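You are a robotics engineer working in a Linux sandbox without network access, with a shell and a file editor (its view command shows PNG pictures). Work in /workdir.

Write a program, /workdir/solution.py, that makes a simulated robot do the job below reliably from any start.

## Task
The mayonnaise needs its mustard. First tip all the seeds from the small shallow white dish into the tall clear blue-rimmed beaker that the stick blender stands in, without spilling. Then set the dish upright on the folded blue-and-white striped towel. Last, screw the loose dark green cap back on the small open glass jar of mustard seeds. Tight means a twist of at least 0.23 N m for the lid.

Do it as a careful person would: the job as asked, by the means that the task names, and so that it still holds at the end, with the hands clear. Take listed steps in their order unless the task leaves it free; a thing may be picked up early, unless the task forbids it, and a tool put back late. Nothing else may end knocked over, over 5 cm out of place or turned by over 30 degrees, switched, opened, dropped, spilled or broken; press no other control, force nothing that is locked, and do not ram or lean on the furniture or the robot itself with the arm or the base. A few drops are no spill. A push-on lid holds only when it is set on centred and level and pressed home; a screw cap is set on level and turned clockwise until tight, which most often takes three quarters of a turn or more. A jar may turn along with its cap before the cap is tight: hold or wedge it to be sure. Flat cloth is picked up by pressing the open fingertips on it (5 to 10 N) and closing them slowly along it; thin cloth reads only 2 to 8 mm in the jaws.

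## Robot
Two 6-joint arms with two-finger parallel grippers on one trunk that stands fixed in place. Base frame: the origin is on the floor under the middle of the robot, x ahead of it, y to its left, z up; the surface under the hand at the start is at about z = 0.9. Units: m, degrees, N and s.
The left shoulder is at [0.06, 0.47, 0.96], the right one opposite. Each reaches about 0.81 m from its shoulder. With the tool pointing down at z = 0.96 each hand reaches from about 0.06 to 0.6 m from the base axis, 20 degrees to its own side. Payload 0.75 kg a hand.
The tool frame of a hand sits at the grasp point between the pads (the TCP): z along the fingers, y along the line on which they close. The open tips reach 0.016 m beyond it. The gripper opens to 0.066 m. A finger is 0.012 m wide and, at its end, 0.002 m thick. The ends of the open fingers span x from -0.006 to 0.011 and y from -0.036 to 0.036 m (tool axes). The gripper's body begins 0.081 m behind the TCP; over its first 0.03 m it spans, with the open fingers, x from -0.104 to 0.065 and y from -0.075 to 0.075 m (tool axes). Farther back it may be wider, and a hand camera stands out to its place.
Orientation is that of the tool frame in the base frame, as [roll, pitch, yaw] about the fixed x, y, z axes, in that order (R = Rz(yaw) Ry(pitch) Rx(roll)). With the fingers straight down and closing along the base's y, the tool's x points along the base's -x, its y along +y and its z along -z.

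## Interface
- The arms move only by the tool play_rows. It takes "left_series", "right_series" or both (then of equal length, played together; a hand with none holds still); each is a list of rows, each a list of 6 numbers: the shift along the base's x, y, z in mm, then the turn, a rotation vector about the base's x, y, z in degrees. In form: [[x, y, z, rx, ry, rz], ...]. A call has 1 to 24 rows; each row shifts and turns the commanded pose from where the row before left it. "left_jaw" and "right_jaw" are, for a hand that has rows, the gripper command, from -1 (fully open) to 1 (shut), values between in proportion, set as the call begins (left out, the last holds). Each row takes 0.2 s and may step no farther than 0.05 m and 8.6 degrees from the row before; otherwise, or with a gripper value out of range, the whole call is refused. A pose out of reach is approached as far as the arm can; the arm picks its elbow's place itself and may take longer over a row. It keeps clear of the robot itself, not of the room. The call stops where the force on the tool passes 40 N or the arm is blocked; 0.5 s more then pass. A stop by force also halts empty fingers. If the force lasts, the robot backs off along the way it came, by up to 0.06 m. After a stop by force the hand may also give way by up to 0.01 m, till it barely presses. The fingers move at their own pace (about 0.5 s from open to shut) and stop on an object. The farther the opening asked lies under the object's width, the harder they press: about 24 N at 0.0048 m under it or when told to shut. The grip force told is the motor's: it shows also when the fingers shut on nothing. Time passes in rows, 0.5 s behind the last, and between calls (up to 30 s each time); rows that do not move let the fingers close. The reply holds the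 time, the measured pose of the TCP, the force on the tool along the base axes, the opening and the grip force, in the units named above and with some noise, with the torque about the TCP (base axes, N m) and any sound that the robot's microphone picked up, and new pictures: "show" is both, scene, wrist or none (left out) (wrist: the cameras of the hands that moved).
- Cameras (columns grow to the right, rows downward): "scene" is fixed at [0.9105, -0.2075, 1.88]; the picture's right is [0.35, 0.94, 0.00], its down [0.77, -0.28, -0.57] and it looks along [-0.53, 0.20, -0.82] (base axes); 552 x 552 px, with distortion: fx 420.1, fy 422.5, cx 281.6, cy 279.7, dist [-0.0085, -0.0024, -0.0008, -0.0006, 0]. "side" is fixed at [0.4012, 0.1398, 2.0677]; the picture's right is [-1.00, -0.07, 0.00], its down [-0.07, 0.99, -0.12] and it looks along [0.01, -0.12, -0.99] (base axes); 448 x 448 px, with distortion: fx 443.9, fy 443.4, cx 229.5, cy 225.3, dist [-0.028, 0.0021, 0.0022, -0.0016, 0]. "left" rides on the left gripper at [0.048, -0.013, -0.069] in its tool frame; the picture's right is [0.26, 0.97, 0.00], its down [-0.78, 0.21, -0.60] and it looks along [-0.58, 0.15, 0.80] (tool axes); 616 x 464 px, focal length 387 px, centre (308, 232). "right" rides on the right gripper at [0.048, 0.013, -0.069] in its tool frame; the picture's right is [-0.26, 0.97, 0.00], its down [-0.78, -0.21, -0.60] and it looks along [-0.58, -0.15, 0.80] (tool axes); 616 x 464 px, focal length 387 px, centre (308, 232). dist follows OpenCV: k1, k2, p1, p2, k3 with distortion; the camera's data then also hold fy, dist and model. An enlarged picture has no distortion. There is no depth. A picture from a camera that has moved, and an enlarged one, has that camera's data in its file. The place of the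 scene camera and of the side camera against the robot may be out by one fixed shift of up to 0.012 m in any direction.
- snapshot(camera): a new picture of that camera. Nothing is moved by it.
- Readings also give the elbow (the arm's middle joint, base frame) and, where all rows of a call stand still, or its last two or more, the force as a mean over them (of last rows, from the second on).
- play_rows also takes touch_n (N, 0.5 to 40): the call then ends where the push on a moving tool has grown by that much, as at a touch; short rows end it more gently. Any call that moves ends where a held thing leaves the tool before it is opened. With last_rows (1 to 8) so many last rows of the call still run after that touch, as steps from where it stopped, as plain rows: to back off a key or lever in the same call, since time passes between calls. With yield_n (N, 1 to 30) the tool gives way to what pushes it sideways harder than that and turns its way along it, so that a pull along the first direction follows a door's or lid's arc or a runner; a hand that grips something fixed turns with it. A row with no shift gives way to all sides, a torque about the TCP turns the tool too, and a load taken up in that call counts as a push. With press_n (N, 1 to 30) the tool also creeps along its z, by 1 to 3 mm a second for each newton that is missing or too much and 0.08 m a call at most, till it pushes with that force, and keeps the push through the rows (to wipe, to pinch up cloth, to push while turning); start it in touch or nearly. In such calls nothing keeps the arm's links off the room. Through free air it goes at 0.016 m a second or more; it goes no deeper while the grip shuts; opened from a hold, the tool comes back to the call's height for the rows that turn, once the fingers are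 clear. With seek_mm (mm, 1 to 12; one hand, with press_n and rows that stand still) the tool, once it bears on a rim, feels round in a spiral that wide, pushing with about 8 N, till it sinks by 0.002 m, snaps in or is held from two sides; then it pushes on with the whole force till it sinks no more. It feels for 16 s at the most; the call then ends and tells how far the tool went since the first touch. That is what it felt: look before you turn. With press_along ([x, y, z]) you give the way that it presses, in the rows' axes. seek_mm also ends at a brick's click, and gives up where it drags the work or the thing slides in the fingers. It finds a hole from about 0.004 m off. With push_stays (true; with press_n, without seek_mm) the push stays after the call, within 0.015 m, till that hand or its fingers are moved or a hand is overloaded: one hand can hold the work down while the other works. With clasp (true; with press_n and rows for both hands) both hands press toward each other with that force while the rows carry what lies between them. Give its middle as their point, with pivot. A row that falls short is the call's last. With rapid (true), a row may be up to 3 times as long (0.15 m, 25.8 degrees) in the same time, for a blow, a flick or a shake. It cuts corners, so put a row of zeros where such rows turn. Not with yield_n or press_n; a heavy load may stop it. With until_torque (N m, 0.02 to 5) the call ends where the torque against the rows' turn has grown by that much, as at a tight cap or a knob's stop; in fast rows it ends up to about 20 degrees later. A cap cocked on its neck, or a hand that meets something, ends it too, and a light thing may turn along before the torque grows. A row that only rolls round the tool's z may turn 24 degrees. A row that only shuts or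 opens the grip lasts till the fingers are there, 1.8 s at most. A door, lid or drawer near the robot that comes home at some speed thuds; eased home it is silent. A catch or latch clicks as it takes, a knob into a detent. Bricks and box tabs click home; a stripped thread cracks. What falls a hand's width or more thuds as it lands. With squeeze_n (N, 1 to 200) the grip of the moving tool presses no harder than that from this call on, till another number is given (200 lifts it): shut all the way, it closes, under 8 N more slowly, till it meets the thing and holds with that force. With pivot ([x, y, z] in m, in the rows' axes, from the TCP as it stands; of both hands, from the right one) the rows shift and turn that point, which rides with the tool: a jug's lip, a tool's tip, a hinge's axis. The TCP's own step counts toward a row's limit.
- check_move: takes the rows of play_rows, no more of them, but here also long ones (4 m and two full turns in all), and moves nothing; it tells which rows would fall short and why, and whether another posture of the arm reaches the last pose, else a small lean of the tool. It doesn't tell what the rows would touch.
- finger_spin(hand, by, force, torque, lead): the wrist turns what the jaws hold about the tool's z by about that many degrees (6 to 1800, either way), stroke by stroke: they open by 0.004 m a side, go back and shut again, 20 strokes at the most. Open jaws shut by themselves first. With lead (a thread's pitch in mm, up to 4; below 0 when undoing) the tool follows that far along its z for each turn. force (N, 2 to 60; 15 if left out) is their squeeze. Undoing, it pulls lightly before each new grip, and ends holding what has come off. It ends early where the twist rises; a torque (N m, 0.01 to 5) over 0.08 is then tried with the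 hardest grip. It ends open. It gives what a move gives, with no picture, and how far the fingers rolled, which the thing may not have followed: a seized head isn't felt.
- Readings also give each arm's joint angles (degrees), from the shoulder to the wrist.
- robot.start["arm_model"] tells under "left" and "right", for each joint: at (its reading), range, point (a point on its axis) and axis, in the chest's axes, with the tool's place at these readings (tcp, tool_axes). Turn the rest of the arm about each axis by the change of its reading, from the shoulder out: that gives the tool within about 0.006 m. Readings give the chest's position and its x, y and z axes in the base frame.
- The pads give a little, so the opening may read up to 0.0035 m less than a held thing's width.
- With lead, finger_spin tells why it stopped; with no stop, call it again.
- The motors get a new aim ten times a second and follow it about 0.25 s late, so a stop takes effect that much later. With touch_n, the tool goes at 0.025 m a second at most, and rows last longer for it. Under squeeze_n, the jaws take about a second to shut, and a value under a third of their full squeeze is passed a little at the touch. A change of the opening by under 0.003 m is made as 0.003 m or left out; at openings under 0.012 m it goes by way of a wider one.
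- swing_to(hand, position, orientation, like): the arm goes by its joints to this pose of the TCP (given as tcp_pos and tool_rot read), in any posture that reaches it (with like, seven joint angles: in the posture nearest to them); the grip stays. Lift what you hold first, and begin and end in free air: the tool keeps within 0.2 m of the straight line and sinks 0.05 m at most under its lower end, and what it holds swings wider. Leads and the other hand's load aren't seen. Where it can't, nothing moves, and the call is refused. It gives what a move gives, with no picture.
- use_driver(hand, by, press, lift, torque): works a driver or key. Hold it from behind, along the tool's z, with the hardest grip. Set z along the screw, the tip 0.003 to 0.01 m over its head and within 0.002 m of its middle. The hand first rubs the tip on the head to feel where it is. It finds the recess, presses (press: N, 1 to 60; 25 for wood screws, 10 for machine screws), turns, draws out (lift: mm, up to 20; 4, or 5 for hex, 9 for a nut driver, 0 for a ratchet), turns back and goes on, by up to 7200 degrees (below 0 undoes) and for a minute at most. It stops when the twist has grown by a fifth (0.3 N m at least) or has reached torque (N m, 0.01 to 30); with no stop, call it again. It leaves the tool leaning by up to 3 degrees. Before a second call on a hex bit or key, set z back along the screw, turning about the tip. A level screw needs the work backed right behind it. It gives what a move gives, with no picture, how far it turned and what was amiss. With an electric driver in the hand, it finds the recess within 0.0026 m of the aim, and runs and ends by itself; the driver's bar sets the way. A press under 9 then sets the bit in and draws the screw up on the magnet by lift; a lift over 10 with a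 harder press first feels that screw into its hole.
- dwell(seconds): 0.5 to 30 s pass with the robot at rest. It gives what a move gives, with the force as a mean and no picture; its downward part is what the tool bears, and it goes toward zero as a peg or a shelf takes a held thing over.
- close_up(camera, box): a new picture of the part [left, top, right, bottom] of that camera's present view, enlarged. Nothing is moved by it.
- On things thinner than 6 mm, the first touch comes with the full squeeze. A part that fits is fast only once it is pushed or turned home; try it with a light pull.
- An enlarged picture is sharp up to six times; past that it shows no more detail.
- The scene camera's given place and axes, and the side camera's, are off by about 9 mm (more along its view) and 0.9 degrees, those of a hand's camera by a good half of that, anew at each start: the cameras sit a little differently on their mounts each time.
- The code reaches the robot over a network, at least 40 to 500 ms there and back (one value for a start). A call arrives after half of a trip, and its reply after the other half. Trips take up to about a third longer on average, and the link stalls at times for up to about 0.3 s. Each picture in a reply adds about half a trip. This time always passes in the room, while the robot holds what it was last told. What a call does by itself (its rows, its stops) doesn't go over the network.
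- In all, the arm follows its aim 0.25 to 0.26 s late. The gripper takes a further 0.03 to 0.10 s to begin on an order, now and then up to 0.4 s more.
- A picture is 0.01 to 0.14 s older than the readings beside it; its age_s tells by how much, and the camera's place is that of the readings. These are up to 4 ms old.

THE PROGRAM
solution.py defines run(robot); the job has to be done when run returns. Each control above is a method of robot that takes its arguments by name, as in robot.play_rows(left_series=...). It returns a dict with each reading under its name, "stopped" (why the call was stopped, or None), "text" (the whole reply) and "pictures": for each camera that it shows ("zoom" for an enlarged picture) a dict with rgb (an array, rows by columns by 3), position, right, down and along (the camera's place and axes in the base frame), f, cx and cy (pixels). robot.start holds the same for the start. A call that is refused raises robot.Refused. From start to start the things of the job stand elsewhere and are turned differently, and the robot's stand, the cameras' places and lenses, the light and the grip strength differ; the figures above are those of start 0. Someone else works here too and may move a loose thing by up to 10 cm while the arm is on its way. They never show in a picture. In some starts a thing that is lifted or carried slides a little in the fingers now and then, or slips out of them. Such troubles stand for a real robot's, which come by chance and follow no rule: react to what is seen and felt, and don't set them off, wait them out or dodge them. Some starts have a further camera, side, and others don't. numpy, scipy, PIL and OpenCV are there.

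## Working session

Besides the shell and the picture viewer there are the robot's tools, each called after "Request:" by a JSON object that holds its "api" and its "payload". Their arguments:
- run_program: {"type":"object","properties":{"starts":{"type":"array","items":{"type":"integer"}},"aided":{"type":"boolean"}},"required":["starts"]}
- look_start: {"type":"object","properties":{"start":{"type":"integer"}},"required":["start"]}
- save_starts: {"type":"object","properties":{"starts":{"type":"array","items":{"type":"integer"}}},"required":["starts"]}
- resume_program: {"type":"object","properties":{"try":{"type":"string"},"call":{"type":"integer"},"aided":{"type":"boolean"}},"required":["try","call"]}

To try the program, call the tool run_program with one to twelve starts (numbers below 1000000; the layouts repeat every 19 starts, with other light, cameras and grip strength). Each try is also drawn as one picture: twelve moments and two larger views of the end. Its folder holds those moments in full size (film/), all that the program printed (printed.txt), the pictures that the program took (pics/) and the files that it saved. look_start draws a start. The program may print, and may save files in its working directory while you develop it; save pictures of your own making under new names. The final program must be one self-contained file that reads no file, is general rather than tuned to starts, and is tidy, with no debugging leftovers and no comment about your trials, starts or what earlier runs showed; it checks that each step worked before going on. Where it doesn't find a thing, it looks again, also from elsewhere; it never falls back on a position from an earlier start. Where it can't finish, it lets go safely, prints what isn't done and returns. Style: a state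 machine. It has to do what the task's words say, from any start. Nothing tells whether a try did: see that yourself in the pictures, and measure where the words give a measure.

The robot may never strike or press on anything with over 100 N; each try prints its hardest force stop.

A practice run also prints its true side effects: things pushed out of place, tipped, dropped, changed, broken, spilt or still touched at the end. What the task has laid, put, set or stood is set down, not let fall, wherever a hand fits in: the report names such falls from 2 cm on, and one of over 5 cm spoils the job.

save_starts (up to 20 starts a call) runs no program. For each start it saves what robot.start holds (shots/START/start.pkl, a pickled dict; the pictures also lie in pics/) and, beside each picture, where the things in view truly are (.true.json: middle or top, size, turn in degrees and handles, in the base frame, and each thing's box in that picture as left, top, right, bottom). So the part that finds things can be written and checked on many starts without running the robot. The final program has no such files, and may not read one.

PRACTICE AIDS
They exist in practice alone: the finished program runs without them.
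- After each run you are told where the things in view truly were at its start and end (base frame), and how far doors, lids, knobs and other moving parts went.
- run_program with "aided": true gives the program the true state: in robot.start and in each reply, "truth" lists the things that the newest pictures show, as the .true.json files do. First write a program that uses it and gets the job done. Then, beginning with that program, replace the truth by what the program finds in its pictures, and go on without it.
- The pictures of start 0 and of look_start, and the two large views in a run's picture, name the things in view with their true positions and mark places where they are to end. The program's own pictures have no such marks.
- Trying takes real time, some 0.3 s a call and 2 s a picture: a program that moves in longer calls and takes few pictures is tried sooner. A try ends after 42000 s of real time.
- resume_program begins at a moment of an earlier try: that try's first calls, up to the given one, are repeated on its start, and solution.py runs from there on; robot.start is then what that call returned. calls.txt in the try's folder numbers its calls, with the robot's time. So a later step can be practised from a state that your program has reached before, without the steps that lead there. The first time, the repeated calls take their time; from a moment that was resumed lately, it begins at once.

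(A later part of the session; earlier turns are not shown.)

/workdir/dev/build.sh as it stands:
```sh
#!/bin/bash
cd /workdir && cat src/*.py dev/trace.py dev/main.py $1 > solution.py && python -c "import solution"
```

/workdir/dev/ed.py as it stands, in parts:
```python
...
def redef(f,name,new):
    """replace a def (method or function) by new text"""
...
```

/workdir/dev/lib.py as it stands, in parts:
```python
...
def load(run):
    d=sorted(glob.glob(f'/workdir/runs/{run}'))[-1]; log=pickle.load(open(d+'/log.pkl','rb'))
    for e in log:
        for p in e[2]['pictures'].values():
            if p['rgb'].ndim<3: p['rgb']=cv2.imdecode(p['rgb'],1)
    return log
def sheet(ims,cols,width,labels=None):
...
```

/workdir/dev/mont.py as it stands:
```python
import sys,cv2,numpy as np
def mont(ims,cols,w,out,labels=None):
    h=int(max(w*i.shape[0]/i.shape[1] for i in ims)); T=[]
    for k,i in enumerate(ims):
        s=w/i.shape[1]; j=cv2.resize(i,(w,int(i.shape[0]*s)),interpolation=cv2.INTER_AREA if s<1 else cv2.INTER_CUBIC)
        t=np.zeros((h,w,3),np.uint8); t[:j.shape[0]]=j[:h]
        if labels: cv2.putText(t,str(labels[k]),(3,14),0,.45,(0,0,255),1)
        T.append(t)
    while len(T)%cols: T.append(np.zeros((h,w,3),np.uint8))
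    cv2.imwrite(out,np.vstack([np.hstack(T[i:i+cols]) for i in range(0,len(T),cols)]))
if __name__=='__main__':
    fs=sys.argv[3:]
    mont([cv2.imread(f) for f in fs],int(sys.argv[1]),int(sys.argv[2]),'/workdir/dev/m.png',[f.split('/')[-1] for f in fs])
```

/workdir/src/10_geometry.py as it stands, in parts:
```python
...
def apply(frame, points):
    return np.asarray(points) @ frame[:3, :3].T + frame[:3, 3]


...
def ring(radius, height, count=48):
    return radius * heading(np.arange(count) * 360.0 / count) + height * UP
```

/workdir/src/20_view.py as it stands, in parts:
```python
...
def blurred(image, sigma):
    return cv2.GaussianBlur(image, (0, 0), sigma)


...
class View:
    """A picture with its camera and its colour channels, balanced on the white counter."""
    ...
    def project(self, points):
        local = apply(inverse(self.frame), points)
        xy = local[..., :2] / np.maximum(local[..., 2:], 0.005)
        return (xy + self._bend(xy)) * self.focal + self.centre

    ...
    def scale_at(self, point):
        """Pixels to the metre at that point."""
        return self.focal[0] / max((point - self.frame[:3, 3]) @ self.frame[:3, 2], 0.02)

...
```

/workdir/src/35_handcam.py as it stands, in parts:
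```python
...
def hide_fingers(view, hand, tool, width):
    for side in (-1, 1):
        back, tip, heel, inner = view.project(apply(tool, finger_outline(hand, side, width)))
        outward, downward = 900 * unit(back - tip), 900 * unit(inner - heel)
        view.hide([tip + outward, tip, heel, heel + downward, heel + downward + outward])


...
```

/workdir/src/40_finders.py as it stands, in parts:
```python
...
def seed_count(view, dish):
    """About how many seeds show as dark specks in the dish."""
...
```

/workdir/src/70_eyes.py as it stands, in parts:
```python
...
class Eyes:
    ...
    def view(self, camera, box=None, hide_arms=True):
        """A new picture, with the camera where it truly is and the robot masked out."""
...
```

```bash
cd /workdir && cat src/30_outline.py; cat dev/t62.py; cat dev/t61.py; cat dev/t60.py
```

```text
# --------------------------------------------------------------------------------------
# Outline fitting: the pose of a round thing of known size from one picture
# --------------------------------------------------------------------------------------


class Edge(enum.IntEnum):
    OUTER = 0       # the outermost edge of any colour
    TEAL = 1        # dark green inside
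    AMBER = 2       # mustard-coloured inside
    BRIGHTER = 3    # brighter outside than inside
    DARKER = 4      # darker outside than inside
    BLUE_LINE = 5   # a thin blue line


class Shape:
    """A solid of revolution: convex parts as (profile, edge), lines as (radius, height, edge, arc)."""

    def __init__(self, radius, height, parts=(), lines=()):
        self.radius, self.height, self.lines = radius, height, lines
        self.parts = [(np.vstack([ring(r, z, 72) for r, z in profile]), edge) for profile, edge in parts]

    def body(self, frame, count=24):
        return apply(frame, np.vstack([ring(self.radius, z, count) for z in (0, self.height)]))

    def outline(self, view, frame):
        """Points of the outline in the thing's own frame, their normals in the picture, their edges."""
        spacing = self.radius / 14 * view.scale_at(frame[:3, 3])
        hulls, pieces = [], []
        for cloud, _ in self.parts:
            pixels = view.project(apply(frame, cloud)).astype(np.float32)
            order = cv2.convexHull(pixels, returnPoints=False).ravel()
            order = np.r_[order, order[0]]
            hulls.append((cloud[order], pixels[order]))
        for (corners, pixels), (_, edge) in zip(hulls, self.parts):
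            steps = np.diff(pixels, axis=0)
            lengths = np.r_[0, np.cumsum(norm(steps))]
            at = np.linspace(0, lengths[-1], int(np.clip(lengths[-1] / spacing, 30, 200)), endpoint=False)
            points = np.column_stack([np.interp(at, lengths, c) for c in corners.T])
            normals = unit(steps[np.searchsorted(lengths[:-1], at, "right") - 1])[:, ::-1] * [1, -1]
            others = [hull for _, hull in hulls if hull is not pixels]
            bare = [all(cv2.pointPolygonTest(hull, tuple(p), False) < 0 for hull in others)
                    for p in view.project(apply(frame, points))]
            pieces.append((points[bare], normals[bare], edge))
        eye = apply(inverse(frame), view.frame[:3, 3])
        for radius, height, edge, arc in self.lines:
            points = ring(radius, height, 80)
            pixels = view.project(apply(frame, points))
            normals = unit(np.roll(pixels, -1, 0) - np.roll(pixels, 1, 0))[:, ::-1] * [1, -1]
            normals *= np.sign(np.sum(normals * (pixels - pixels.mean(0))))
            facing = points[:, :2] @ eye[:2] / radius - radius > 0.1 * norm(eye)
            shown = {"all": np.full(80, True), "top": np.full(80, eye[2] > height), "near": facing,
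                     "near top": facing & (eye[2] > height)}[arc]
            pieces.append((points[shown], normals[shown], edge))
        return (np.vstack([p for p, _, _ in pieces]), np.vstack([n for _, n, _ in pieces]),
                np.concatenate([np.full(len(p), edge) for p, _, edge in pieces]))


def edge_channel(view, edge):
    """The channel that grows outward across this kind of edge, and a slope that counts as clear."""
    if edge == Edge.TEAL:
        return view.colour[..., 0] - np.maximum(view.teal, 0), 0.025
    if edge == Edge.AMBER:
        return -np.maximum(view.amber, 0), 0.015
    if edge == Edge.BRIGHTER:
        return view.grey, 0.008
    return -view.grey, 0.006


def edge_field(view, edge, sigma):
    """Two layers whose mix, by an outline's normal, tells how well the edge shows at each pixel."""
    def slopes(image):
        image = 1.3 * (blurred(image, sigma) - blurred(image, 4 * sigma))
        return cv2.Sobel(image, -1, 1, 0) * sigma / 8, cv2.Sobel(image, -1, 0, 1) * sigma / 8

    if edge == Edge.BLUE_LINE:
        line = np.tanh((blurred(view.blue, sigma) - blurred(view.blue, 6 * sigma)) / 0.04)
        return line, 0 * line
    if edge == Edge.OUTER:
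        gx, gy = slopes(view.colour)
        power = (gx * gx + gy * gy).mean(2) + 0.008 ** 2
        return (gx * gx - gy * gy).mean(2) / power, (2 * gx * gy).mean(2) / power
    channel, clear = edge_channel(view, edge)
    gx, gy = slopes(channel)
    power = np.hypot(gx, gy) + clear
    return gx / power, gy / power


def edge_mix(edge, normal):
    if edge == Edge.BLUE_LINE:
        return 1.0, 0.0
    if edge == Edge.OUTER:
        return normal[0] ** 2 - normal[1] ** 2, 2 * normal[0] * normal[1]
    return normal


def edge_response(view, edge, pixels, normals, offsets, millimetre):
    """How clearly the edge shows at each offset along each normal; 1 is just clear."""
    def smooth(values, sigma):
        return gaussian_filter1d(values, sigma / (offsets[1] - offsets[0]), axis=1, mode="nearest")

    if edge == Edge.BLUE_LINE:
        blue = across(view.blue, pixels, normals, offsets)
        return (smooth(blue, max(1.0 * millimetre, 0.7)) - smooth(blue, max(3 * millimetre, 2))) / 0.012
    sigma = max(0.6, (0.4 if edge == Edge.BRIGHTER else 0.15) * millimetre)
    channel, clear = (view.colour, 0.008) if edge == Edge.OUTER else edge_channel(view, edge)
    slope = np.gradient(smooth(across(channel, pixels, normals, offsets), sigma), offsets, axis=1)
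    slope *= max(sigma, 1.0) / clear
    if edge != Edge.OUTER:
        return slope
    strength = np.sqrt((slope ** 2).mean(2))
    first, last = (np.array([1.2 + 1.5 * sigma, 3.5 + 3 * sigma]) / (offsets[1] - offsets[0])).astype(int)
    padded = np.pad(strength, ((0, 0), (0, last)), mode="edge")
    beyond = np.max([padded[:, k:k + len(offsets)] for k in range(first, last + 1)], axis=0)
    return strength / (0.7 + 0.6 * beyond)


class Fit:
    """A fitted pose with the share of the outline that is in view and the share of that which matches."""

    def __init__(self, frame, match, shown, information):
        self.frame, self.match, self.shown, self.information = frame, match, shown, information
        self.place, self.axis = frame[:3, 3], frame[:3, 2]


def refined(view, shape, frame, prior, stiffness, reaches=(3.0, 2.0, 1.2, 0.7, 0.7)):
    """Pull the outline onto the edges nearby; reaches are in millimetres at the thing."""
    millimetre = view.scale_at(apply(frame, shape.height * 0.7 * UP)) / 1000
    probes = np.diag([1e-4] * 3 + [0.05] * 3)
    for reach in reaches:
        reach = max(reach * millimetre, 1.5 * reach + 0.5)
        offsets = np.arange(-2 * reach - 3, 2 * reach + 8, 0.5)
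        points, normals, edges = shape.outline(view, frame)
        pixels = view.project(apply(frame, points))
        found, strength = np.zeros((2, len(points)))
        for edge in np.unique(edges):
            these = edges == edge
            response = edge_response(view, edge, pixels[these], normals[these], offsets, millimetre)
            crest = (response >= np.roll(response, 1, 1)) & (response >= np.roll(response, -1, 1))
            merit = crest * np.sqrt(np.maximum(response, 0)) * np.exp(-0.5 * (offsets / reach) ** 2)
            beside = np.abs(offsets - offsets[merit.argmax(1), None]) < 0.6
            found[these], strength[these] = peaks(response * beside, offsets)
        targets = pixels + normals * found[:, None]
        free = sampled(view.free, pixels) > 0.5
        trust = free * np.clip(strength - 0.5, 0, 1)

        def misses(trial):
            return np.sum((view.project(apply(trial, points)) - targets) * normals, axis=1)

        for _ in range(3):
            miss = misses(frame)
            slopes = np.column_stack([(misses(nudged(frame, p)) - miss) / p.sum() for p in probes])
            weights = trust / (1 + (miss / (0.5 * reach)) ** 2) ** 2 / max(1.5, 0.6 * millimetre) ** 2
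            information = slopes.T @ (slopes * weights[:, None])
            pull = slopes.T @ (weights * miss) + stiffness @ change_between(prior, frame)
            frame = nudged(frame, -np.linalg.solve(information + stiffness, pull))
    close = np.abs(misses(frame)) < max(0.9, shape.radius * 22 * millimetre)
    return Fit(frame, np.sum(trust * close) / max(free.sum(), 1), free.mean(), information)


def fitted(view, shape, guess, doubt=0.02, lean=4.0):
    """The best pose of the shape within about doubt (m) and lean (degrees) of the guess."""
    eye = view.frame[:3, 3]
    middle = apply(guess, shape.height * 0.7 * UP)
    scale = view.scale_at(middle)
    stride = max(1, int(round(scale * shape.radius / 30)))
    reach = int(np.clip(doubt * scale / stride, 4, 60))
    pad = 2 * reach + 1
    fields = {}
    for edge in np.unique(shape.outline(view, guess)[2]):
        layers = edge_field(view, edge, max(1.0, 0.0003 * scale))
        fields[edge] = [np.pad(blurred(f * view.free, stride)[::stride, ::stride], pad) for f in layers]
    sight = unit(middle - eye)
    sideways = unit(np.cross(sight, guess[:3, 2] + 1e-3 * X))
    depths = max(1, round(min(doubt / norm(middle - eye), 0.25) / 0.05))
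    leans = 5.0 * np.arange(-int(lean / 4), int(lean / 4) + 1)
    candidates = []
    for depth, nod, roll in itertools.product(range(-depths, depths + 1), leans, leans):
        trial = turned_about(guess, middle, turn(nod * sideways + roll * sight))
        trial = shifted(trial, (middle - eye) * (1.05 ** depth - 1))
        points, normals, edges = shape.outline(view, trial)
        cells = np.round(view.project(apply(trial, points)) / stride).astype(int) + pad - reach
        score = np.zeros((pad, pad), np.float32)
        for (u, v), normal, edge in zip(cells.tolist(), normals.tolist(), edges.tolist()):
            for layer, weight in zip(fields.get(edge, ()), edge_mix(edge, normal)):
                if 0 <= u <= layer.shape[1] - pad and 0 <= v <= layer.shape[0] - pad:
                    score += weight * layer[v:v + pad, u:u + pad]
        shift = (np.array(np.unravel_index(score.argmax(), score.shape))[::-1] - reach) * stride
        aside = (view.rays(view.project(middle) + shift) - sight) * norm(middle - eye) * 1.05 ** depth
        candidates.append((score.max() / len(points), shifted(trial, aside)))
    candidates.sort(key=lambda c: -c[0])
    stiffness = np.diag(np.array([doubt] * 3 + [lean] * 3) ** -2.0)
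    fits = [refined(view, shape, trial, guess, stiffness) for _, trial in candidates[:4]]
    return max(fits, key=lambda fit: fit.match * np.sqrt(fit.shown))


def fitted_in_hand(view, shape, taken, pinch, rocking):
    """The best pose of a held shape. Since it was taken it can only have slid and swung between the fingers."""
    axes, lever = pinch[:3, :3].T, taken[:3, 3] - pinch[:3, 3]
    slides = np.hstack([axes, 0 * axes]) * np.c_[[0.002, 0.001, 0.002]]
    swings = np.hstack([np.radians(np.cross(axes, lever)), axes]) * np.c_[[rocking, 4.0, rocking]]
    sinking = np.r_[-0.005 * unit(taken[:3, 2] - axes[1] * (axes[1] @ taken[:3, 2])), 0, 0, 0]
    ways = np.vstack([slides, swings, sinking])
    stiffness = 4 * np.linalg.inv(ways.T @ ways)
    fits = [refined(view, shape, nudged(taken, sunk * sinking + swung * swings[1]), taken, stiffness)
            for sunk, swung in ((0, 0), (1, 0), (2, 0), (1, -2.5), (1, 2.5))]

    def merit(fit):
        change = change_between(taken, fit.frame)
        return fit.match - 0.001 * change @ stiffness @ change

    return max(fits, key=merit)


SHAPES = {
    "cap": Shape(0.0195, 0.018, [([(0.01936, 0.0), (0.0186, 0.0165), (0.0176, 0.018)], Edge.TEAL)],
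                 [(0.018, 0.0168, Edge.DARKER, "near top")]),
    "dish": Shape(0.0425, 0.03, [([(0.0236, 0.0), (0.0327, 0.008), (0.0392, 0.017), (0.0425, 0.0275),
                                   (0.0415, 0.0294)], Edge.OUTER)],
                  [(0.0398, 0.0296, Edge.BRIGHTER, "top")]),
    "jar": Shape(0.0215, 0.1, [([(0.0197, 0.0), (0.0216, 0.003), (0.0214, 0.073), (0.0194, 0.078)], Edge.OUTER),
                               ([(0.0175, 0.08), (0.0171, 0.0985), (0.0163, 0.0998)], Edge.OUTER)],
                 [(0.0211, 0.0039, Edge.AMBER, "near")]),
    "beaker": Shape(0.053, 0.154, lines=[(0.0519, 0.153, Edge.BLUE_LINE, "all")]),
}


exec(open('/workdir/dev/lib.py').read())
D=pickle.load(open('/workdir/dev/helds.pkl','rb'))
def vw(d):
    v=View(d['pic'],d['cam']); v.frame=d['fit'][1]; v.free=cv2.imdecode(d['free'],0).astype(np.float32)/255; v.rgb=d['pic']['rgb']; return v
def ov(v,fr):
    im=v.rgb.copy(); pts,_,ed=SHAPES['dish'].outline(v,fr)
    for u,ee in zip(v.project(apply(fr,pts))[::2],ed[::2]): cv2.circle(im,tuple(np.clip(u,-999,9999).astype(int).tolist()),2,(255,0,0) if ee<2 else (0,200,0),-1)
    return im
def rel(d,fr):
    pinch=d['fit'][3][0]; taken=d['fit'][2]; m=inverse(pinch)@fr@inverse(taken)@pinch
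    return np.r_[m[:3,3]*1e3,turn_vector(m[:3,:3])].round(0)
if sys.argv[0].endswith('t62.py'):
  ims=[];lab=[];seen=set()
  for d in D:
    if not d['run'].startswith('018'): continue
    key=(d['run'],d['cam'],round(d['w']*1e3))
    if key in seen: continue
    seen.add(key); v=vw(d); f=d['fit']; g=fitted(v,SHAPES['dish'],f[4],.01,8.)
    print(d['run'],d['i'],d['cam'][0],f"w{d['w']*1e3:.1f} m{f[5]:.2f}",rel(d,f[4]),f'| m{g.match:.2f}',rel(d,g.frame),f"tilt {tilt_of(f[4]):.0f} {tilt_of(g.frame):.0f} true {d['T']['tilt']}",((apply(f[4],.015*UP)-d['T']['centre'])*1e3).round(),((apply(g.frame,.015*UP)-d['T']['centre'])*1e3).round())
    if f[5]<.8: ims.append(ov(v,f[4])[:340,:440] if d['cam']=='left' else ov(v,f[4])[:340,-440:]); lab.append(f"{d['run']} {d['i']}")
  sheet(ims[:8],4,380,lab)
exec(open('/workdir/dev/lib.py').read())
import os
D=[]
for d in sorted(glob.glob('/workdir/runs/01[678]*')+glob.glob('/workdir/runs/019*')+glob.glob('/workdir/runs/02*')):
    run=os.path.basename(d); log=load(run); last=None; W={}
    for i,e in enumerate(log):
        for h in HANDS: W[h]=e[2].get(h+'_width',W.get(h))
        for f in e[3].get('fits',[]):
            if f[0]=='dish' and len(f[3])==2 and np.ndim(f[3][0])==2:
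                c=e[1]['camera']; p=dict(e[2]['pictures'][c]); t=e[2].get('truth')
                if t: t=t if isinstance(t,list) else (t.get('things') or [x for v in t.values() for x in (v['things'] if isinstance(v, dict) else v)])
                T=[x for x in t or [] if x['name'].startswith('dish')]
                D.append(dict(run=run,i=i,cam=c,pic=p,fit=f,free=e[3]['free'],w=W[c],T=T[0] if T else None))
pickle.dump(D,open('/workdir/dev/helds.pkl','wb')); print(len(D))
exec(open('/workdir/dev/lib.py').read())
import os
def seed_area(view, frame):
    inside = np.zeros_like(view.free)
    pix = view.project(apply(frame, np.vstack([ring(0.022,0.006), ring(0.034, 0.018)])))
    cv2.fillConvexPoly(inside, cv2.convexHull(pix.astype(np.int32)), 1.0)
    scale = view.scale_at(frame[:3, 3])
    grey = blurred(view.grey, 1.0)
    smooth = cv2.morphologyEx(grey, cv2.MORPH_CLOSE, np.ones((int(0.006 * scale),) * 2))
    m = (grey < 0.75 * smooth) * inside * view.free
    return m.sum() / scale ** 2, m, inside
ims=[];lab=[]
for d in sorted(glob.glob('/workdir/runs/'+sys.argv[1])):
    run=os.path.basename(d); log=load(run)
    for i,e in enumerate(log):
        if 'seeds' in e[3]:
            s=e[3]['seeds']; p=e[2]['pictures']['left']; v=View(p,'left'); v.frame=s['cam']; hide_fingers(v,'left',s['tool'],s['width'])
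            a,m,ins=seed_area(v,np.eye(4)); im=p['rgb'].copy(); im[m>0]=(255,0,0); im[cv2.Canny((ins*v.free*255).astype(np.uint8),50,100)>0]=(0,255,0)
            ims.append(im[:300,:420]); lab.append(f'{run} {i} {a*1e6:.0f} c{colour_share(v,"dish",np.eye(4)):.2f}')
sheet(ims,4,380,lab)
```

```bash
cd /workdir && cat src/35_handcam.py src/65_arm.py; cat dev/main.py; cat dev/ed.py
```

```text
# --------------------------------------------------------------------------------------
# The hand cameras' true places on the tools, from the fingers' outlines
# --------------------------------------------------------------------------------------

# Corners along a finger's outline, in tool axes, with y counted outward from the jaw's face.
FINGER_OUTLINE = np.array([[12.65, 9.87, -4.0], [8.98, 0.31, 15.76], [-0.95, -0.12, 14.7],
                           [-13.35, 3.28, -20.0]]) / 1000
FINGER_REACH = {"left": 0.0011, "right": -0.0011}


def finger_outline(hand, side, width):
    return (FINGER_OUTLINE + [0, width / 2, FINGER_REACH[hand]]) * [1, side, 1]


def hide_fingers(view, hand, tool, width):
    for side in (-1, 1):
        back, tip, heel, inner = view.project(apply(tool, finger_outline(hand, side, width)))
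        outward, downward = 900 * unit(back - tip), 900 * unit(inner - heel)
        view.hide([tip + outward, tip, heel, heel + downward, heel + downward + outward])


def camera_mount(hand, nominal, shots):
    """The camera's pose in the tool frame from (view, opening) pairs, and the share of edges found."""
    spread = np.array([0.003, 0.003, 0.004, 0.3, 0.3, 0.3])
    shares = [np.linspace(0.08, 0.92, 14), np.linspace(0.25, 0.75, 6), np.linspace(0.08, 0.92, 20)]

    def outline(view, width, change):
        view.frame = nudged(nominal, change)
        pixels, normals = [], []
        for side in (-1, 1):
            corners = view.project(finger_outline(hand, side, width))
            for a, b, share in zip(corners, corners[1:], shares):
                pixels.append(a + share[:, None] * (b - a))
                normals.append(np.tile(unit(b - a)[::-1] * [-side, side], (len(share), 1)))
        return np.vstack(pixels), np.vstack(normals)

    change = np.zeros(6)
    for reach in (55, 25, 8, 3):
        offsets, edges = np.arange(-reach, reach + 0.1, 0.5), []
        for view, width in shots:
            pixels, normals = outline(view, width, change)
            grey = across(blurred(view.grey, 0.8), pixels, normals, offsets)
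            found, strength = peaks(np.gradient(grey, axis=1), offsets)
            edges.append((pixels + normals * found[:, None], strength > 0.035))

        def misses(scaled):
            result = [scaled]
            for (view, width), (targets, clear) in zip(shots, edges):
                pixels, normals = outline(view, width, scaled * spread)
                result.append(np.sum((pixels - targets) * normals, axis=1)[clear] / 0.5)
            return np.concatenate(result)

        solution = least_squares(misses, change / spread, loss="cauchy", f_scale=max(3, reach / 2))
        change = solution.x * spread
    return nudged(nominal, change), np.sum(np.abs(solution.fun[6:]) < 2) / (80 * len(shots))


# --------------------------------------------------------------------------------------
# Moving an arm. Paths are planned in the joints, so that their friction can be made up for.
# --------------------------------------------------------------------------------------

SLACK = np.array([0.12, 0.82, 0.30, 0.10, 0.13, 0.08])    # how far a joint trails its aim
JITTER = np.array([0.07, 0.09, 0.12, 0.2, 0.15, 0.25])    # errors too small to be corrected
MOST_LAG = np.array([6.0, 10, 12, 25, 12, 25])
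FULL_SQUEEZE = 200


class Trouble(Exception):
    """A step did not go as planned."""


class Link:
    """The robot with its latest readings."""

    def __init__(self, robot):
        self.robot, self.readings = robot, robot.start

    def call(self, control, **arguments):
        try:
            reply = getattr(self.robot, control)(**arguments)
        except self.robot.Refused as refusal:
            raise Trouble(f"{control} was refused: {refusal}") from refusal
        if "left_tcp_pos" in reply:
            self.readings = reply
        return reply


def joints_near(hand, q, tool):
    """The posture close to q that puts the tool exactly there."""
    weights = np.array([1000, 1000, 1000, 3, 3, 3.0])
    slopes = tool_slopes(hand, q) * weights[:, None]
    miss = change_between(tool_pose(hand, q), tool) * weights
    return q + np.linalg.solve(slopes.T @ slopes + 0.3 * np.eye(6), slopes.T @ miss)


def paced(hand, path, step):
    """The path in even rows of at most that length, with shorter ones at both ends."""
    tools = tool_pose(hand, path)
    changes = np.array([change_between(a, b) for a, b in zip(tools, tools[1:])])
    rows = np.max([norm(changes[:, :3]), norm(changes[:, 3:]) / 200, np.abs(np.diff(path, axis=0)).max(1) / 270],
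                  axis=0) / step
    along = np.r_[0, np.cumsum(rows + 1e-9)]
    shares = np.r_[0, 0.4, np.ones(int(along[-1] + 0.2)), 0.4].cumsum()
    return np.column_stack([np.interp(shares / shares[-1] * along[-1], along, joint) for joint in path.T])


class Arm:
    def __init__(self, hand, link, world):
        self.hand, self.link, self.world = hand, link, world
        self.aim = self.rest = self.arrived = self.joints_read
        self.trailing = np.zeros(6)
        self.load = None

    def reading(self, name):
        return np.array(self.link.readings[f"{self.hand}_{name}"])

    @property
    def tool_read(self):
        return pose(self.reading("tcp_pos"), Rotation.from_euler("xyz", self.reading("tool_rot"), True).as_matrix())

    @property
    def joints_read(self):
        rough = np.delete(self.reading("joint angles"), 2) * JOINT_SENSE[self.hand]
        return joints_near(self.hand, rough, self.tool_read)

    @property
    def joints(self):
        return self.joints_read + self.world.joint_errors(self.hand)

    @property
    def tool(self):
        return tool_pose(self.hand, self.joints)

    @property
    def width(self):
        return float(self.reading("width"))

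    @property
    def held(self):
        return self.tool @ self.load.frame

    def holding_at(self, place):
        """The tool's pose that has the load upright at this place."""
        return upright(self.held, place) @ inverse(self.load.frame)

    def balls(self, load=None):
        return arm_balls(self.hand, self.joints, hand_balls(self.hand, self.width, load))

    def take(self, name, in_hand):
        self.load = Load(name, in_hand, in_hand)

    def let_go(self, opening):
        self.set_jaws(opening, squeeze_n=FULL_SQUEEZE)
        self.load = None

    def play(self, aims, opening=None, **options):
        """Send the joints' aim through these postures, one to a row; why that was stopped, if it was."""
        tools = tool_pose(self.hand, np.array([self.aim, *aims]))
        rows = [(change_between(a, b) * [1000, 1000, 1000, 1, 1, 1]).round(4).tolist() for a, b in zip(tools, tools[1:])]
        if opening is not None:
            options[f"{self.hand}_jaw"] = float(np.clip(1 - 2 * opening / FULL_OPENING, -1, 1))
        reply = self.link.call("play_rows", **{f"{self.hand}_series": rows}, **options)
        self.aim = aims[-1]
        self.check_arrival(reply)
        return reply["stopped"]

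    def check_arrival(self, reply):
        """Where the arm was stopped or fell short, its aim is where it stands; only a stop on torque is wanted."""
        astray = "out of reach" in reply["text"] or np.any(np.abs(self.aim - self.joints_read) > MOST_LAG)
        if reply["stopped"] or astray:
            self.aim, self.arrived, self.trailing = self.joints_read, self.joints_read, np.zeros(6)
            if "torque grew" not in str(reply["stopped"]):
                raise Trouble(f"the {self.hand} arm didn't get there: {reply['stopped'] or 'it fell short'}")

    def note_creep(self):
        """A standing joint creeps toward its aim, and then trails it by less."""
        self.trailing = np.clip(self.trailing - (self.joints_read - self.arrived) / SLACK, -1, 1)
        self.arrived = self.joints_read

    def set_jaws(self, opening, bearing=0.0, **options):
        """Move the fingers. The arm rests meanwhile so that it doesn't creep, or bears down a little."""
        self.note_creep()
        aim = self.aim + (bearing * LOWER - self.trailing) * SLACK
        self.trailing = bearing * LOWER
        self.play([aim] * 6, opening, **options)

    def follow(self, path, step=0.03, pause=2, **options):
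        """Go through these postures; whether a stop on torque has ended the move."""
        self.note_creep()
        aims = [self.aim]
        for move in np.diff(paced(self.hand, np.vstack([self.joints, path]), step), axis=0):
            taken_up = (np.sign(move) - self.trailing) * ramp(np.abs(move), 0.01, 0.03)
            self.trailing = self.trailing + taken_up
            ends = np.array([aims[-1], aims[-1] + move + taken_up * SLACK])
            row = change_between(*tool_pose(self.hand, ends))
            aims += list(np.linspace(*ends, int(max(norm(row[:3]) / 0.045, norm(row[3:]) / 8.2)) + 2)[1:])
        aims += [aims[-1]] * pause
        for first in range(1, len(aims) - pause, 24):
            if self.play(aims[first:first + 24], **options):
                return True
        self.arrived = self.joints_read
        return False

    def swing(self, q):
        """Go to the posture by the robot's own joint move."""
        aim, trailing = q - self.world.joint_errors(self.hand), np.sign(q - self.joints)
        tool = tool_pose(self.hand, aim)
        reply = self.link.call("swing_to", hand=self.hand, position=tool[:3, 3].tolist(),
                               orientation=Rotation.from_matrix(tool[:3, :3]).as_euler("xyz", True).tolist(),
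                               like=np.insert(aim * JOINT_SENSE[self.hand], 2, 0).tolist())
        self.aim, self.arrived, self.trailing = aim, self.joints_read, trailing
        self.check_arrival(reply)

    def settle(self, q, within, tries=6):
        """Creep up on the posture until the tool is that close to its place."""
        for _ in range(tries):
            miss = change_between(self.tool, tool_pose(self.hand, q))
            if norm(miss[:3]) < within and norm(miss[3:]) < 500 * within:
                return
            self.follow([np.where(np.abs(q - self.joints) > JITTER, q, self.joints)], 0.01, pause=3)

    def path_through(self, tools):
        path = joint_path(self.hand, self.joints, tools)
        if path is None:
            raise Trouble(f"the {self.hand} arm can't reach that far")
        return path

    def move(self, tool, step=0.02, within=0.004, tries=6):
        """Take the tool straight to this pose."""
        path = self.path_through(straight(self.tool, tool, 0.008, 3.0))
        self.follow(path, step)
        self.settle(path[-1], within, tries)

    def rise(self, height, step=0.012):
        self.move(shifted(self.tool, height * UP), step, tries=0)

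    def stir(self, radius):
        """Take the hanging tool once round a small circle, by the waist and the wrist so that it keeps bearing down."""
        joints = np.eye(6)[[0, 4]]
        circle = np.vstack([radius * heading(np.arange(0, 361, 30)), np.zeros(3)])
        turns = np.linalg.solve(tool_slopes(self.hand, self.joints)[:2] @ joints.T, circle[:, :2].T)
        self.follow(self.joints + turns.T @ joints, radius / 2)

    def travel(self, room, q, within=0.004):
        """Take the arm through free air to this posture. Rows can't steer a straight wrist, so it swings past that."""
        path = room.route(self.joints, q)
        if path is None:
            raise Trouble(f"the {self.hand} arm has no free way")
        straight_wrist = np.flatnonzero(np.abs(path[:-1, 4]) < STRAIGHT_WRIST)
        if len(straight_wrist):
            self.follow(path[:straight_wrist[0] + 1])
            path = path[straight_wrist[-1] + 1:]
            self.swing(path[0])
        self.follow(path)
        self.settle(q, within)



def _fmt(n):
    t = TRUE.get(n)
    return f"{t['centre']} yaw {t['yaw']:.0f} tilt {t.get('tilt')}" if t else ''
def _wrap(cls, name, before=None, after=None):
    f = getattr(cls, name)
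    def g(self, *a, **k):
        if before: before(self, *a, **k)
        r = f(self, *a, **k)
        if after: after(self, r, *a, **k)
        return r
    setattr(cls, name, g)
for _s in State:
    if hasattr(Job, _s.name.lower()): _wrap(Job, _s.name.lower(), lambda self, _n=_s.name: (note('=====', _n, 't', self.link.readings['clock']), _checkpoint(self, _n)))
FITS = []
CHECK = {}
def _checkpoint(job, name):
    d = dict(state=name, world=job.world.__dict__, true=TRUE, readings={k: v for k, v in job.link.readings.items() if k not in ('pictures', 'truth')},
             arms={h: {k: (tuple(v) if isinstance(v, tuple) else v) for k, v in a.__dict__.items() if k not in ('link', 'world')} for h, a in job.arms.items()},
             job={k: v for k, v in job.__dict__.items() if not isinstance(v, (Link, World, Arm, Eyes)) and k != 'arms'}, dish_arm=job.dish_arm.hand,
             eyes={k: v for k, v in job.eyes.__dict__.items() if k not in ('link', 'world', 'arms', 'fixed')}, cams=list(job.eyes.fixed))
    CHECK[len(LOG) - 1] = pickle.dumps(d)
def _restore(robot, blob):
    d = pickle.loads(blob)
    class R:
        Refused = robot.Refused
        def __getattr__(s, k): return getattr(robot, k)
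    r = R(); r.start = dict(d['readings'], pictures={c: robot.snapshot(camera=c)['pictures'][c] for c in d['cams'] + ['left']})
    r.start['pictures']['right'] = r.start['pictures']['left']
    job = Job(r); job.world.__dict__.update(d['world']); job.__dict__.update(d['job']); job.eyes.__dict__.update(d['eyes']); TRUE.update(d['true'])
    for h, a in job.arms.items():
        a.__dict__.update(d['arms'][h]); a.load = a.load and Load(*a.load)
    job.dish_arm = job.arms[d['dish_arm']]; job.first = State[d['state']]
    note('RESUMED; extra calls', len(d['cams']) + 1)
    return job
BLOB = None
_fitted, _towel_fit = fitted, towel_fit
def fitted(view, shape, guess, *a):
    f = _fitted(view, shape, guess, *a); FITS.append(f)
    LOG[-1][3].setdefault('fits', []).append(([n for n, s in SHAPES.items() if s is shape][0], view.frame.copy(), guess, a, f.frame, f.match, f.shown)); LOG[-1][3]['free'] = cv2.imencode('.png', (view.free * 255).astype(np.uint8))[1]
    return f
_fih = fitted_in_hand
def fitted_in_hand(view, shape, guess, *a):
    f = _fih(view, shape, guess, *a); FITS.append(f)
    LOG[-1][3].setdefault('fits', []).append(([n for n, s in SHAPES.items() if s is shape][0], view.frame.copy(), guess, a, f.frame, f.match, f.shown)); LOG[-1][3]['free'] = cv2.imencode('.png', (view.free * 255).astype(np.uint8))[1]
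    return f
def towel_fit(view, guess):
    f = _towel_fit(view, guess); FITS.append(f); return f
_STACK = []; _CHI = [0]
def _t_before(self, name, view, fit, moved):
    _CHI[0] = f"chi {self._surprise(self._loosened(name) if moved else self.doubt, *self._sighting(name, view, fit)):.0f}" + (' MOVED' if moved and name in self.frames else '')
_wrap(World, 'take_in', _t_before)
def _s_after(self, r, name, view, guess, doubt):
    f = FITS[_STACK.pop()]; t = TRUE.get(name)
    p = self.world.place(name) if r else f.place
    note('see' if r else '  no', name, view.camera, f'm{f.match:.2f} s{f.shown:.2f} c{colour_share(view, name, f.frame):.2f}', ((p[:2] - t['centre'][:2]) * 1e3).round(1) if t else p.round(3), _CHI[0]); _CHI[0] = ''
_wrap(Eyes, 'sighted', lambda *a: _STACK.append(len(FITS)), _s_after)
def _l_after(self, r, arm, view=None):
    f = FITS[-1]; n = arm.load.name; w = arm.tool @ arm.load.frame
    note('held' if r else 'NOT held', n, f'm{f.match:.2f} s{f.shown:.2f} w{arm.width*1e3:.1f} F{arm.reading("grip_force"):.0f}', f'depth {pinch_depth(arm.load.frame)*1e3:.1f}' if n == 'dish' else (arm.load.frame[:3, 3] * 1e3).round(1), apply(w, SHAPES[n].height / 2 * UP).round(3), f'tilt {angle_between(w[:3, 2], UP):.0f} |', _fmt(n))
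_wrap(Eyes, 'load_seen', None, _l_after)
def _rel():
    c, j = TRUE.get('cap'), TRUE.get('jar')
    return f"| true {((np.array(c['centre']) - j['centre']) * 1e3).round() + [0, 0, 41]} tilt {c.get('tilt')} rel yaw {wrapped(c['yaw'] - j['yaw']):.0f} jar yaw {j['yaw']:.0f} tilt {j.get('tilt')} z {j['centre'][2]}" if c and j else ''
JOB = []
_wrap(Job, '__init__', lambda self, r: JOB.append(self))
def _c_after(self, r, guess):
    f = FITS[-1]
    note('on jar' if r is not None else 'not on jar', f'm{f.match:.2f} s{f.shown:.2f}', ((f.place - guess[:3, 3] + CAP_SET_ON * UP) * 1e3).round(1), f'tilt {angle_between(f.axis, UP):.1f} turned {JOB[-1].turned:.0f}', _rel())
_wrap(Eyes, 'cap_near', None, _c_after)
_mo = mouth_offset
def mouth_offset(view, point):
    r = _mo(view, point); f = FITS[-1]
    LOG[-1][3]['mouth'] = dict(point=point, r=r, true=pickle.dumps(TRUE), left=inverse(JOB[-1].sighted_jar()) @ JOB[-1].left.held, cap=JOB[-1].left.held)
    note('mouth', (r[0][:2] * 1e3).round(1), f'clear {r[1]:.2f} jar m{f.match:.2f} s{f.shown:.2f}', np.degrees(f.axis[:2]).round(1), f'z {f.place[2]:.4f}'); return r
def _b_after(self, r, *a, **k):
    NOTES.pop(); f = FITS[-1]; note('cap at', (r * 1e3).round(1), f'm{f.match:.2f} tilt {tilt_of(self.left.held):.0f} in hand', (self.left.load.frame[:3, 3] * 1e3).round(1), _rel())
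_wrap(Job, 'cap_over_jar', None, _b_after)
_wrap(Arm, 'stir', lambda self, r: note('stir', r * 1e3))
def _tw(self, r):
    c, j = TRUE.get('cap'), TRUE.get('jar'); t = f' {r:.2f}' + (f"({wrapped(c['yaw'] - j['yaw']):.0f},{j['yaw']:.0f})" if c and j else '')
    if ' twist ' in NOTES[-1]: NOTES[-1] += t
    else: note('twist' + t)
_wrap(Job, 'twist', None, _tw)
def _sl(self, r, arm):
    note('seeds left', r); LOG[-1][3]['seeds'] = dict(cam=inverse(arm.load.frame) @ self.world.mount[arm.hand], tool=inverse(arm.load.frame), width=arm.width)
_wrap(Eyes, 'seeds_left', None, _sl)
_wrap(Eyes, 'calibrate', None, lambda self, r, arm: note('mount', arm.hand, r))
_print = print
def print(*a): note('PRINT', *a); _print(*a)
_run = run
def run(robot):
    try: (lambda j: j.run(j.__dict__.pop('first')))(_restore(robot, BLOB)) if BLOB else _run(robot)
    except Exception: note(traceback.format_exc()); _print('CRASH')
    try:
        e = JOB[-1].eyes
        for c in e.fixed: e.enlarged(c, e.world.place('beaker') + .03 * UP, .13)
        e.enlarged('scene', np.array([.47, .08, .92]), .25)
    except Exception: note(traceback.format_exc())
    note('END', *[f'\n   {n} {_fmt(n)}' for n in THINGS if n in TRUE])
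    finish(); pickle.dump(CHECK, open('check.pkl', 'wb'))
def sub(f,a,b):
    import glob
    f=glob.glob('/workdir/src/'+f+'*')[0] if f[0].isdigit() else f
    s=open(f).read(); assert s.count(a)==1,(f,a,s.count(a)); open(f,'w').write(s.replace(a,b))
def redef(f,name,new):
    """replace a def (method or function) by new text"""
    import glob,re
    f=glob.glob('/workdir/src/'+f+'*')[0]; L=open(f).read().split('\n')
    i=[k for k,l in enumerate(L) if re.match(r'\s*def '+name+r'\(',l)]; assert len(i)==1,(name,i); i=i[0]
    ind=len(L[i])-len(L[i].lstrip()); j=i+1
    while j<len(L) and (not L[j].strip() or len(L[j])-len(L[j].lstrip())>ind): j+=1
    while not L[j-1].strip(): j-=1
    new=new.strip('\n').split('\n') if new.strip() else []
    if not new:
        while not L[i-1].strip(): i-=1
    open(f,'w').write('\n'.join(L[:i]+new+L[j:]))
```

```bash
cd /workdir && cat > dev/t63.py <<'EOF'
exec(open('/workdir/dev/lib.py').read())
import os
def count(view, dish):
    inside = np.zeros_like(view.free)
    floor = view.project(apply(dish, np.vstack([ring(0.022, 0.006), ring(0.03, 0.014)])))
    cv2.fillConvexPoly(inside, cv2.convexHull(floor.astype(np.int32)), 1.0)
    seed = 0.0017 * view.scale_at(dish[:3, 3])
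    grey, window = blurred(view.grey, 1.0), np.ones((int(3.5 * seed),) * 2)
    without_specks = cv2.morphologyEx(grey, cv2.MORPH_CLOSE, window)
    off_fingers = cv2.erode(view.free, np.ones((int(8*seed),)*2))
    m=(grey < 0.75 * without_specks) * inside * off_fingers
    return np.sum(m) / seed ** 2, m, inside*off_fingers
ims=[];lab=[]
for d in sorted(glob.glob('/workdir/runs/'+sys.argv[1])):
    run=os.path.basename(d); log=load(run)
    for i,e in enumerate(log):
        if 'seeds' in e[3]:
            s=e[3]['seeds']; p=e[2]['pictures']['left']; v=View(p,'left'); v.frame=s['cam']; hide_fingers(v,'left',s['tool'],s['width'])
            a,m,ins=count(v,np.eye(4)); im=p['rgb'].copy(); im[m>0]=(255,0,0); im[cv2.Canny((ins*255).astype(np.uint8),50,100)>0]=(0,255,0);  im[cv2.Canny((v.free*255).astype(np.uint8),50,100)>0]=(0,255,255)
            ims.append(im[:340,:440]); lab.append(f'{run} {i} {a:.1f} old {seed_count(v,np.eye(4)):.1f}')
sheet(ims,4,380,lab)
EOF
python dev/t63.py '018*' 2>&1 | tail
```

```text
(no output)
```

View /workdir/dev/m.png

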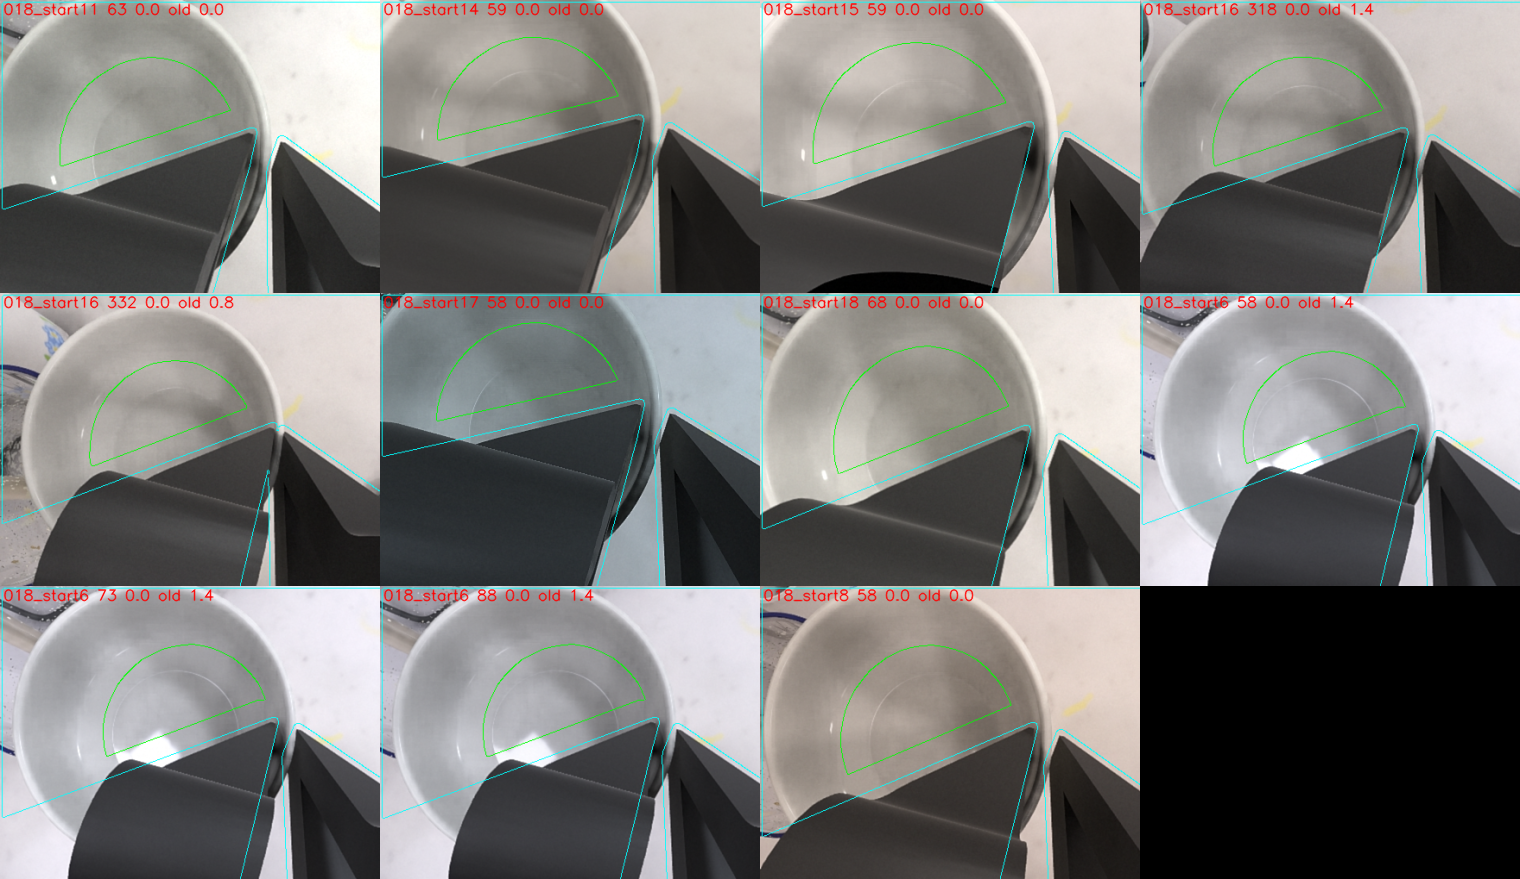

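```bash
cd /workdir && cat > dev/p2.py <<'EOF'
exec(open('dev/ed.py').read())
redef('40','seed_count','''
def seed_count(view, dish):
    """About how many seeds show as dark specks in the dish, away from the fingers' shadows."""
    inside = np.zeros_like(view.free)
    floor = view.project(apply(dish, np.vstack([ring(0.022, 0.006), ring(0.03, 0.014)])))
    cv2.fillConvexPoly(inside, cv2.convexHull(floor.astype(np.int32)), 1.0)
    seed = 0.0017 * view.scale_at(dish[:3, 3])
    inside *= cv2.erode(view.free, np.ones((int(8 * seed),) * 2))
    grey = blurred(view.grey, 1.0)
    without_specks = cv2.morphologyEx(grey, cv2.MORPH_CLOSE, np.ones((int(3.5 * seed),) * 2))
    return np.sum((grey < 0.75 * without_specks) * inside) / seed ** 2
''')
EOF
python dev/p2.py && dev/build.sh && python dev/t61.py && python dev/t62.py 2>&1 | tail -50
```

```text
119
018_start11 48 l w8.2 m0.94 [-3.  0.  1.  1.  0. -2.] | m0.94 [-2.  0.  1.  0.  0. -3.] tilt 1 2 true 3 [ 2.  4. -3.] [ 2.  4. -2.]
018_start11 88 r w8.2 m0.93 [-1. -0.  1. -1.  2.  1.] | m0.89 [-2. -0. -1.  0.  1. -1.] tilt 2 1 true 1 [ 0. -5.  1.] [ 1. -5.  2.]
018_start14 43 l w7.8 m0.88 [-3. -2.  2.  1.  2. -1.] | m0.91 [-6. -3.  8.  2. -2.  4.] tilt 2 4 true 1 [-4. -1. -0.] [-2. -4. -4.]
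018_start14 81 r w8.2 m0.92 [-3.  0. -0. -3.  1.  2.] | m0.91 [-6.  2. 10. -7. -1. -1.] tilt 2 6 true 1 [ 1. -1.  1.] [-0.  4. -4.]
018_start15 46 l w9.1 m0.93 [-3. -1.  1.  2.  1. -1.] | m0.93 [-5. -2.  6.  2. -1.  3.] tilt 2 3 true 2 [ 2. -1. -3.] [ 3. -4. -7.]
018_start16 44 l w8.9 m0.80 [-2. -0.  2. -2.  3. -2.] | m0.87 [-2. -1.  4. -2.  2. -2.] tilt 4 4 true 6 [ 4. -3. -2.] [ 5. -5. -4.]
018_start16 317 l w8.4 m0.75 [-1. -2. -0.  1.  1.  0.] | m0.87 [-2. -3.  0.  2. -0.  1.] tilt 1 2 true 2 [ 3. -3. -1.] [ 4. -3. -1.]
018_start16 331 l w2.4 m0.73 [-4. -0.  4.  0.  1. -2.] | m0.81 [-4. -2.  4. -3. -2. -2.] tilt 4 7 true 6 [ 2. -1.  2.] [ 4. -2.  1.]
018_start17 42 l w8.5 m0.94 [-3. -1.  2.  1.  1. -0.] | m0.92 [-5. -2. 10.  3. -3.  3.] tilt 1 4 true 2 [-4. -3. -1.] [-3. -6. -5.]
018_start18 51 l w9.6 m0.90 [-3. -1.  1.  0.  1. -2.] | m0.87 [-4. -2.  5.  0. -1.  1.] tilt 2 2 true 4 [-1.  3. -1.] [ 0.  1. -3.]
018_start18 67 l w9.1 m0.77 [-3. -1.  3. -1.  2. -1.] | m0.78 [ 2. -3. -7. -7.  6. -7.] tilt 2 12 true 6 [ 2.  5. -5.] [-0.  5.  1.]
018_start6 44 l w7.3 m0.33 [-5. -1.  7. -3.  2. -2.] | m0.88 [-3. -4.  1.  4.  2.  3.] tilt 3 5 true 3 [-11.  -3. -12.] [-9. -3. -1.]
018_start6 113 r w7.8 m0.91 [ 0.  0. -0. -0. -0. -0.] | m0.95 [-4. -0.  7. -4. -2. -6.] tilt 0 7 true 3 [ 6. -0. -1.] [ 4.  2. -4.]
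018_start8 44 l w9.0 m0.87 [-3. -0.  3. -1.  3. -2.] | m0.87 [-3. -0.  3.  0.  4. -2.] tilt 4 5 true 5 [ 0.  1. -2.] [ 0.  1. -1.]
018_start8 48 l w7.7 m0.85 [-3. -1.  3. -0.  1. -1.] | m0.82 [-5. -2.  9.  1. -2.  2.] tilt 2 6 true 1 [-0.  3. -0.] [ 4.  2. -4.]
018_start8 61 l w6.6 m0.83 [-2. -1.  2.  1.  4. -0.] | m0.91 [-2. -1.  7.  4.  7. -1.] tilt 2 7 true 3 [-0.  2.  2.] [ 0.  1. -0.]
```

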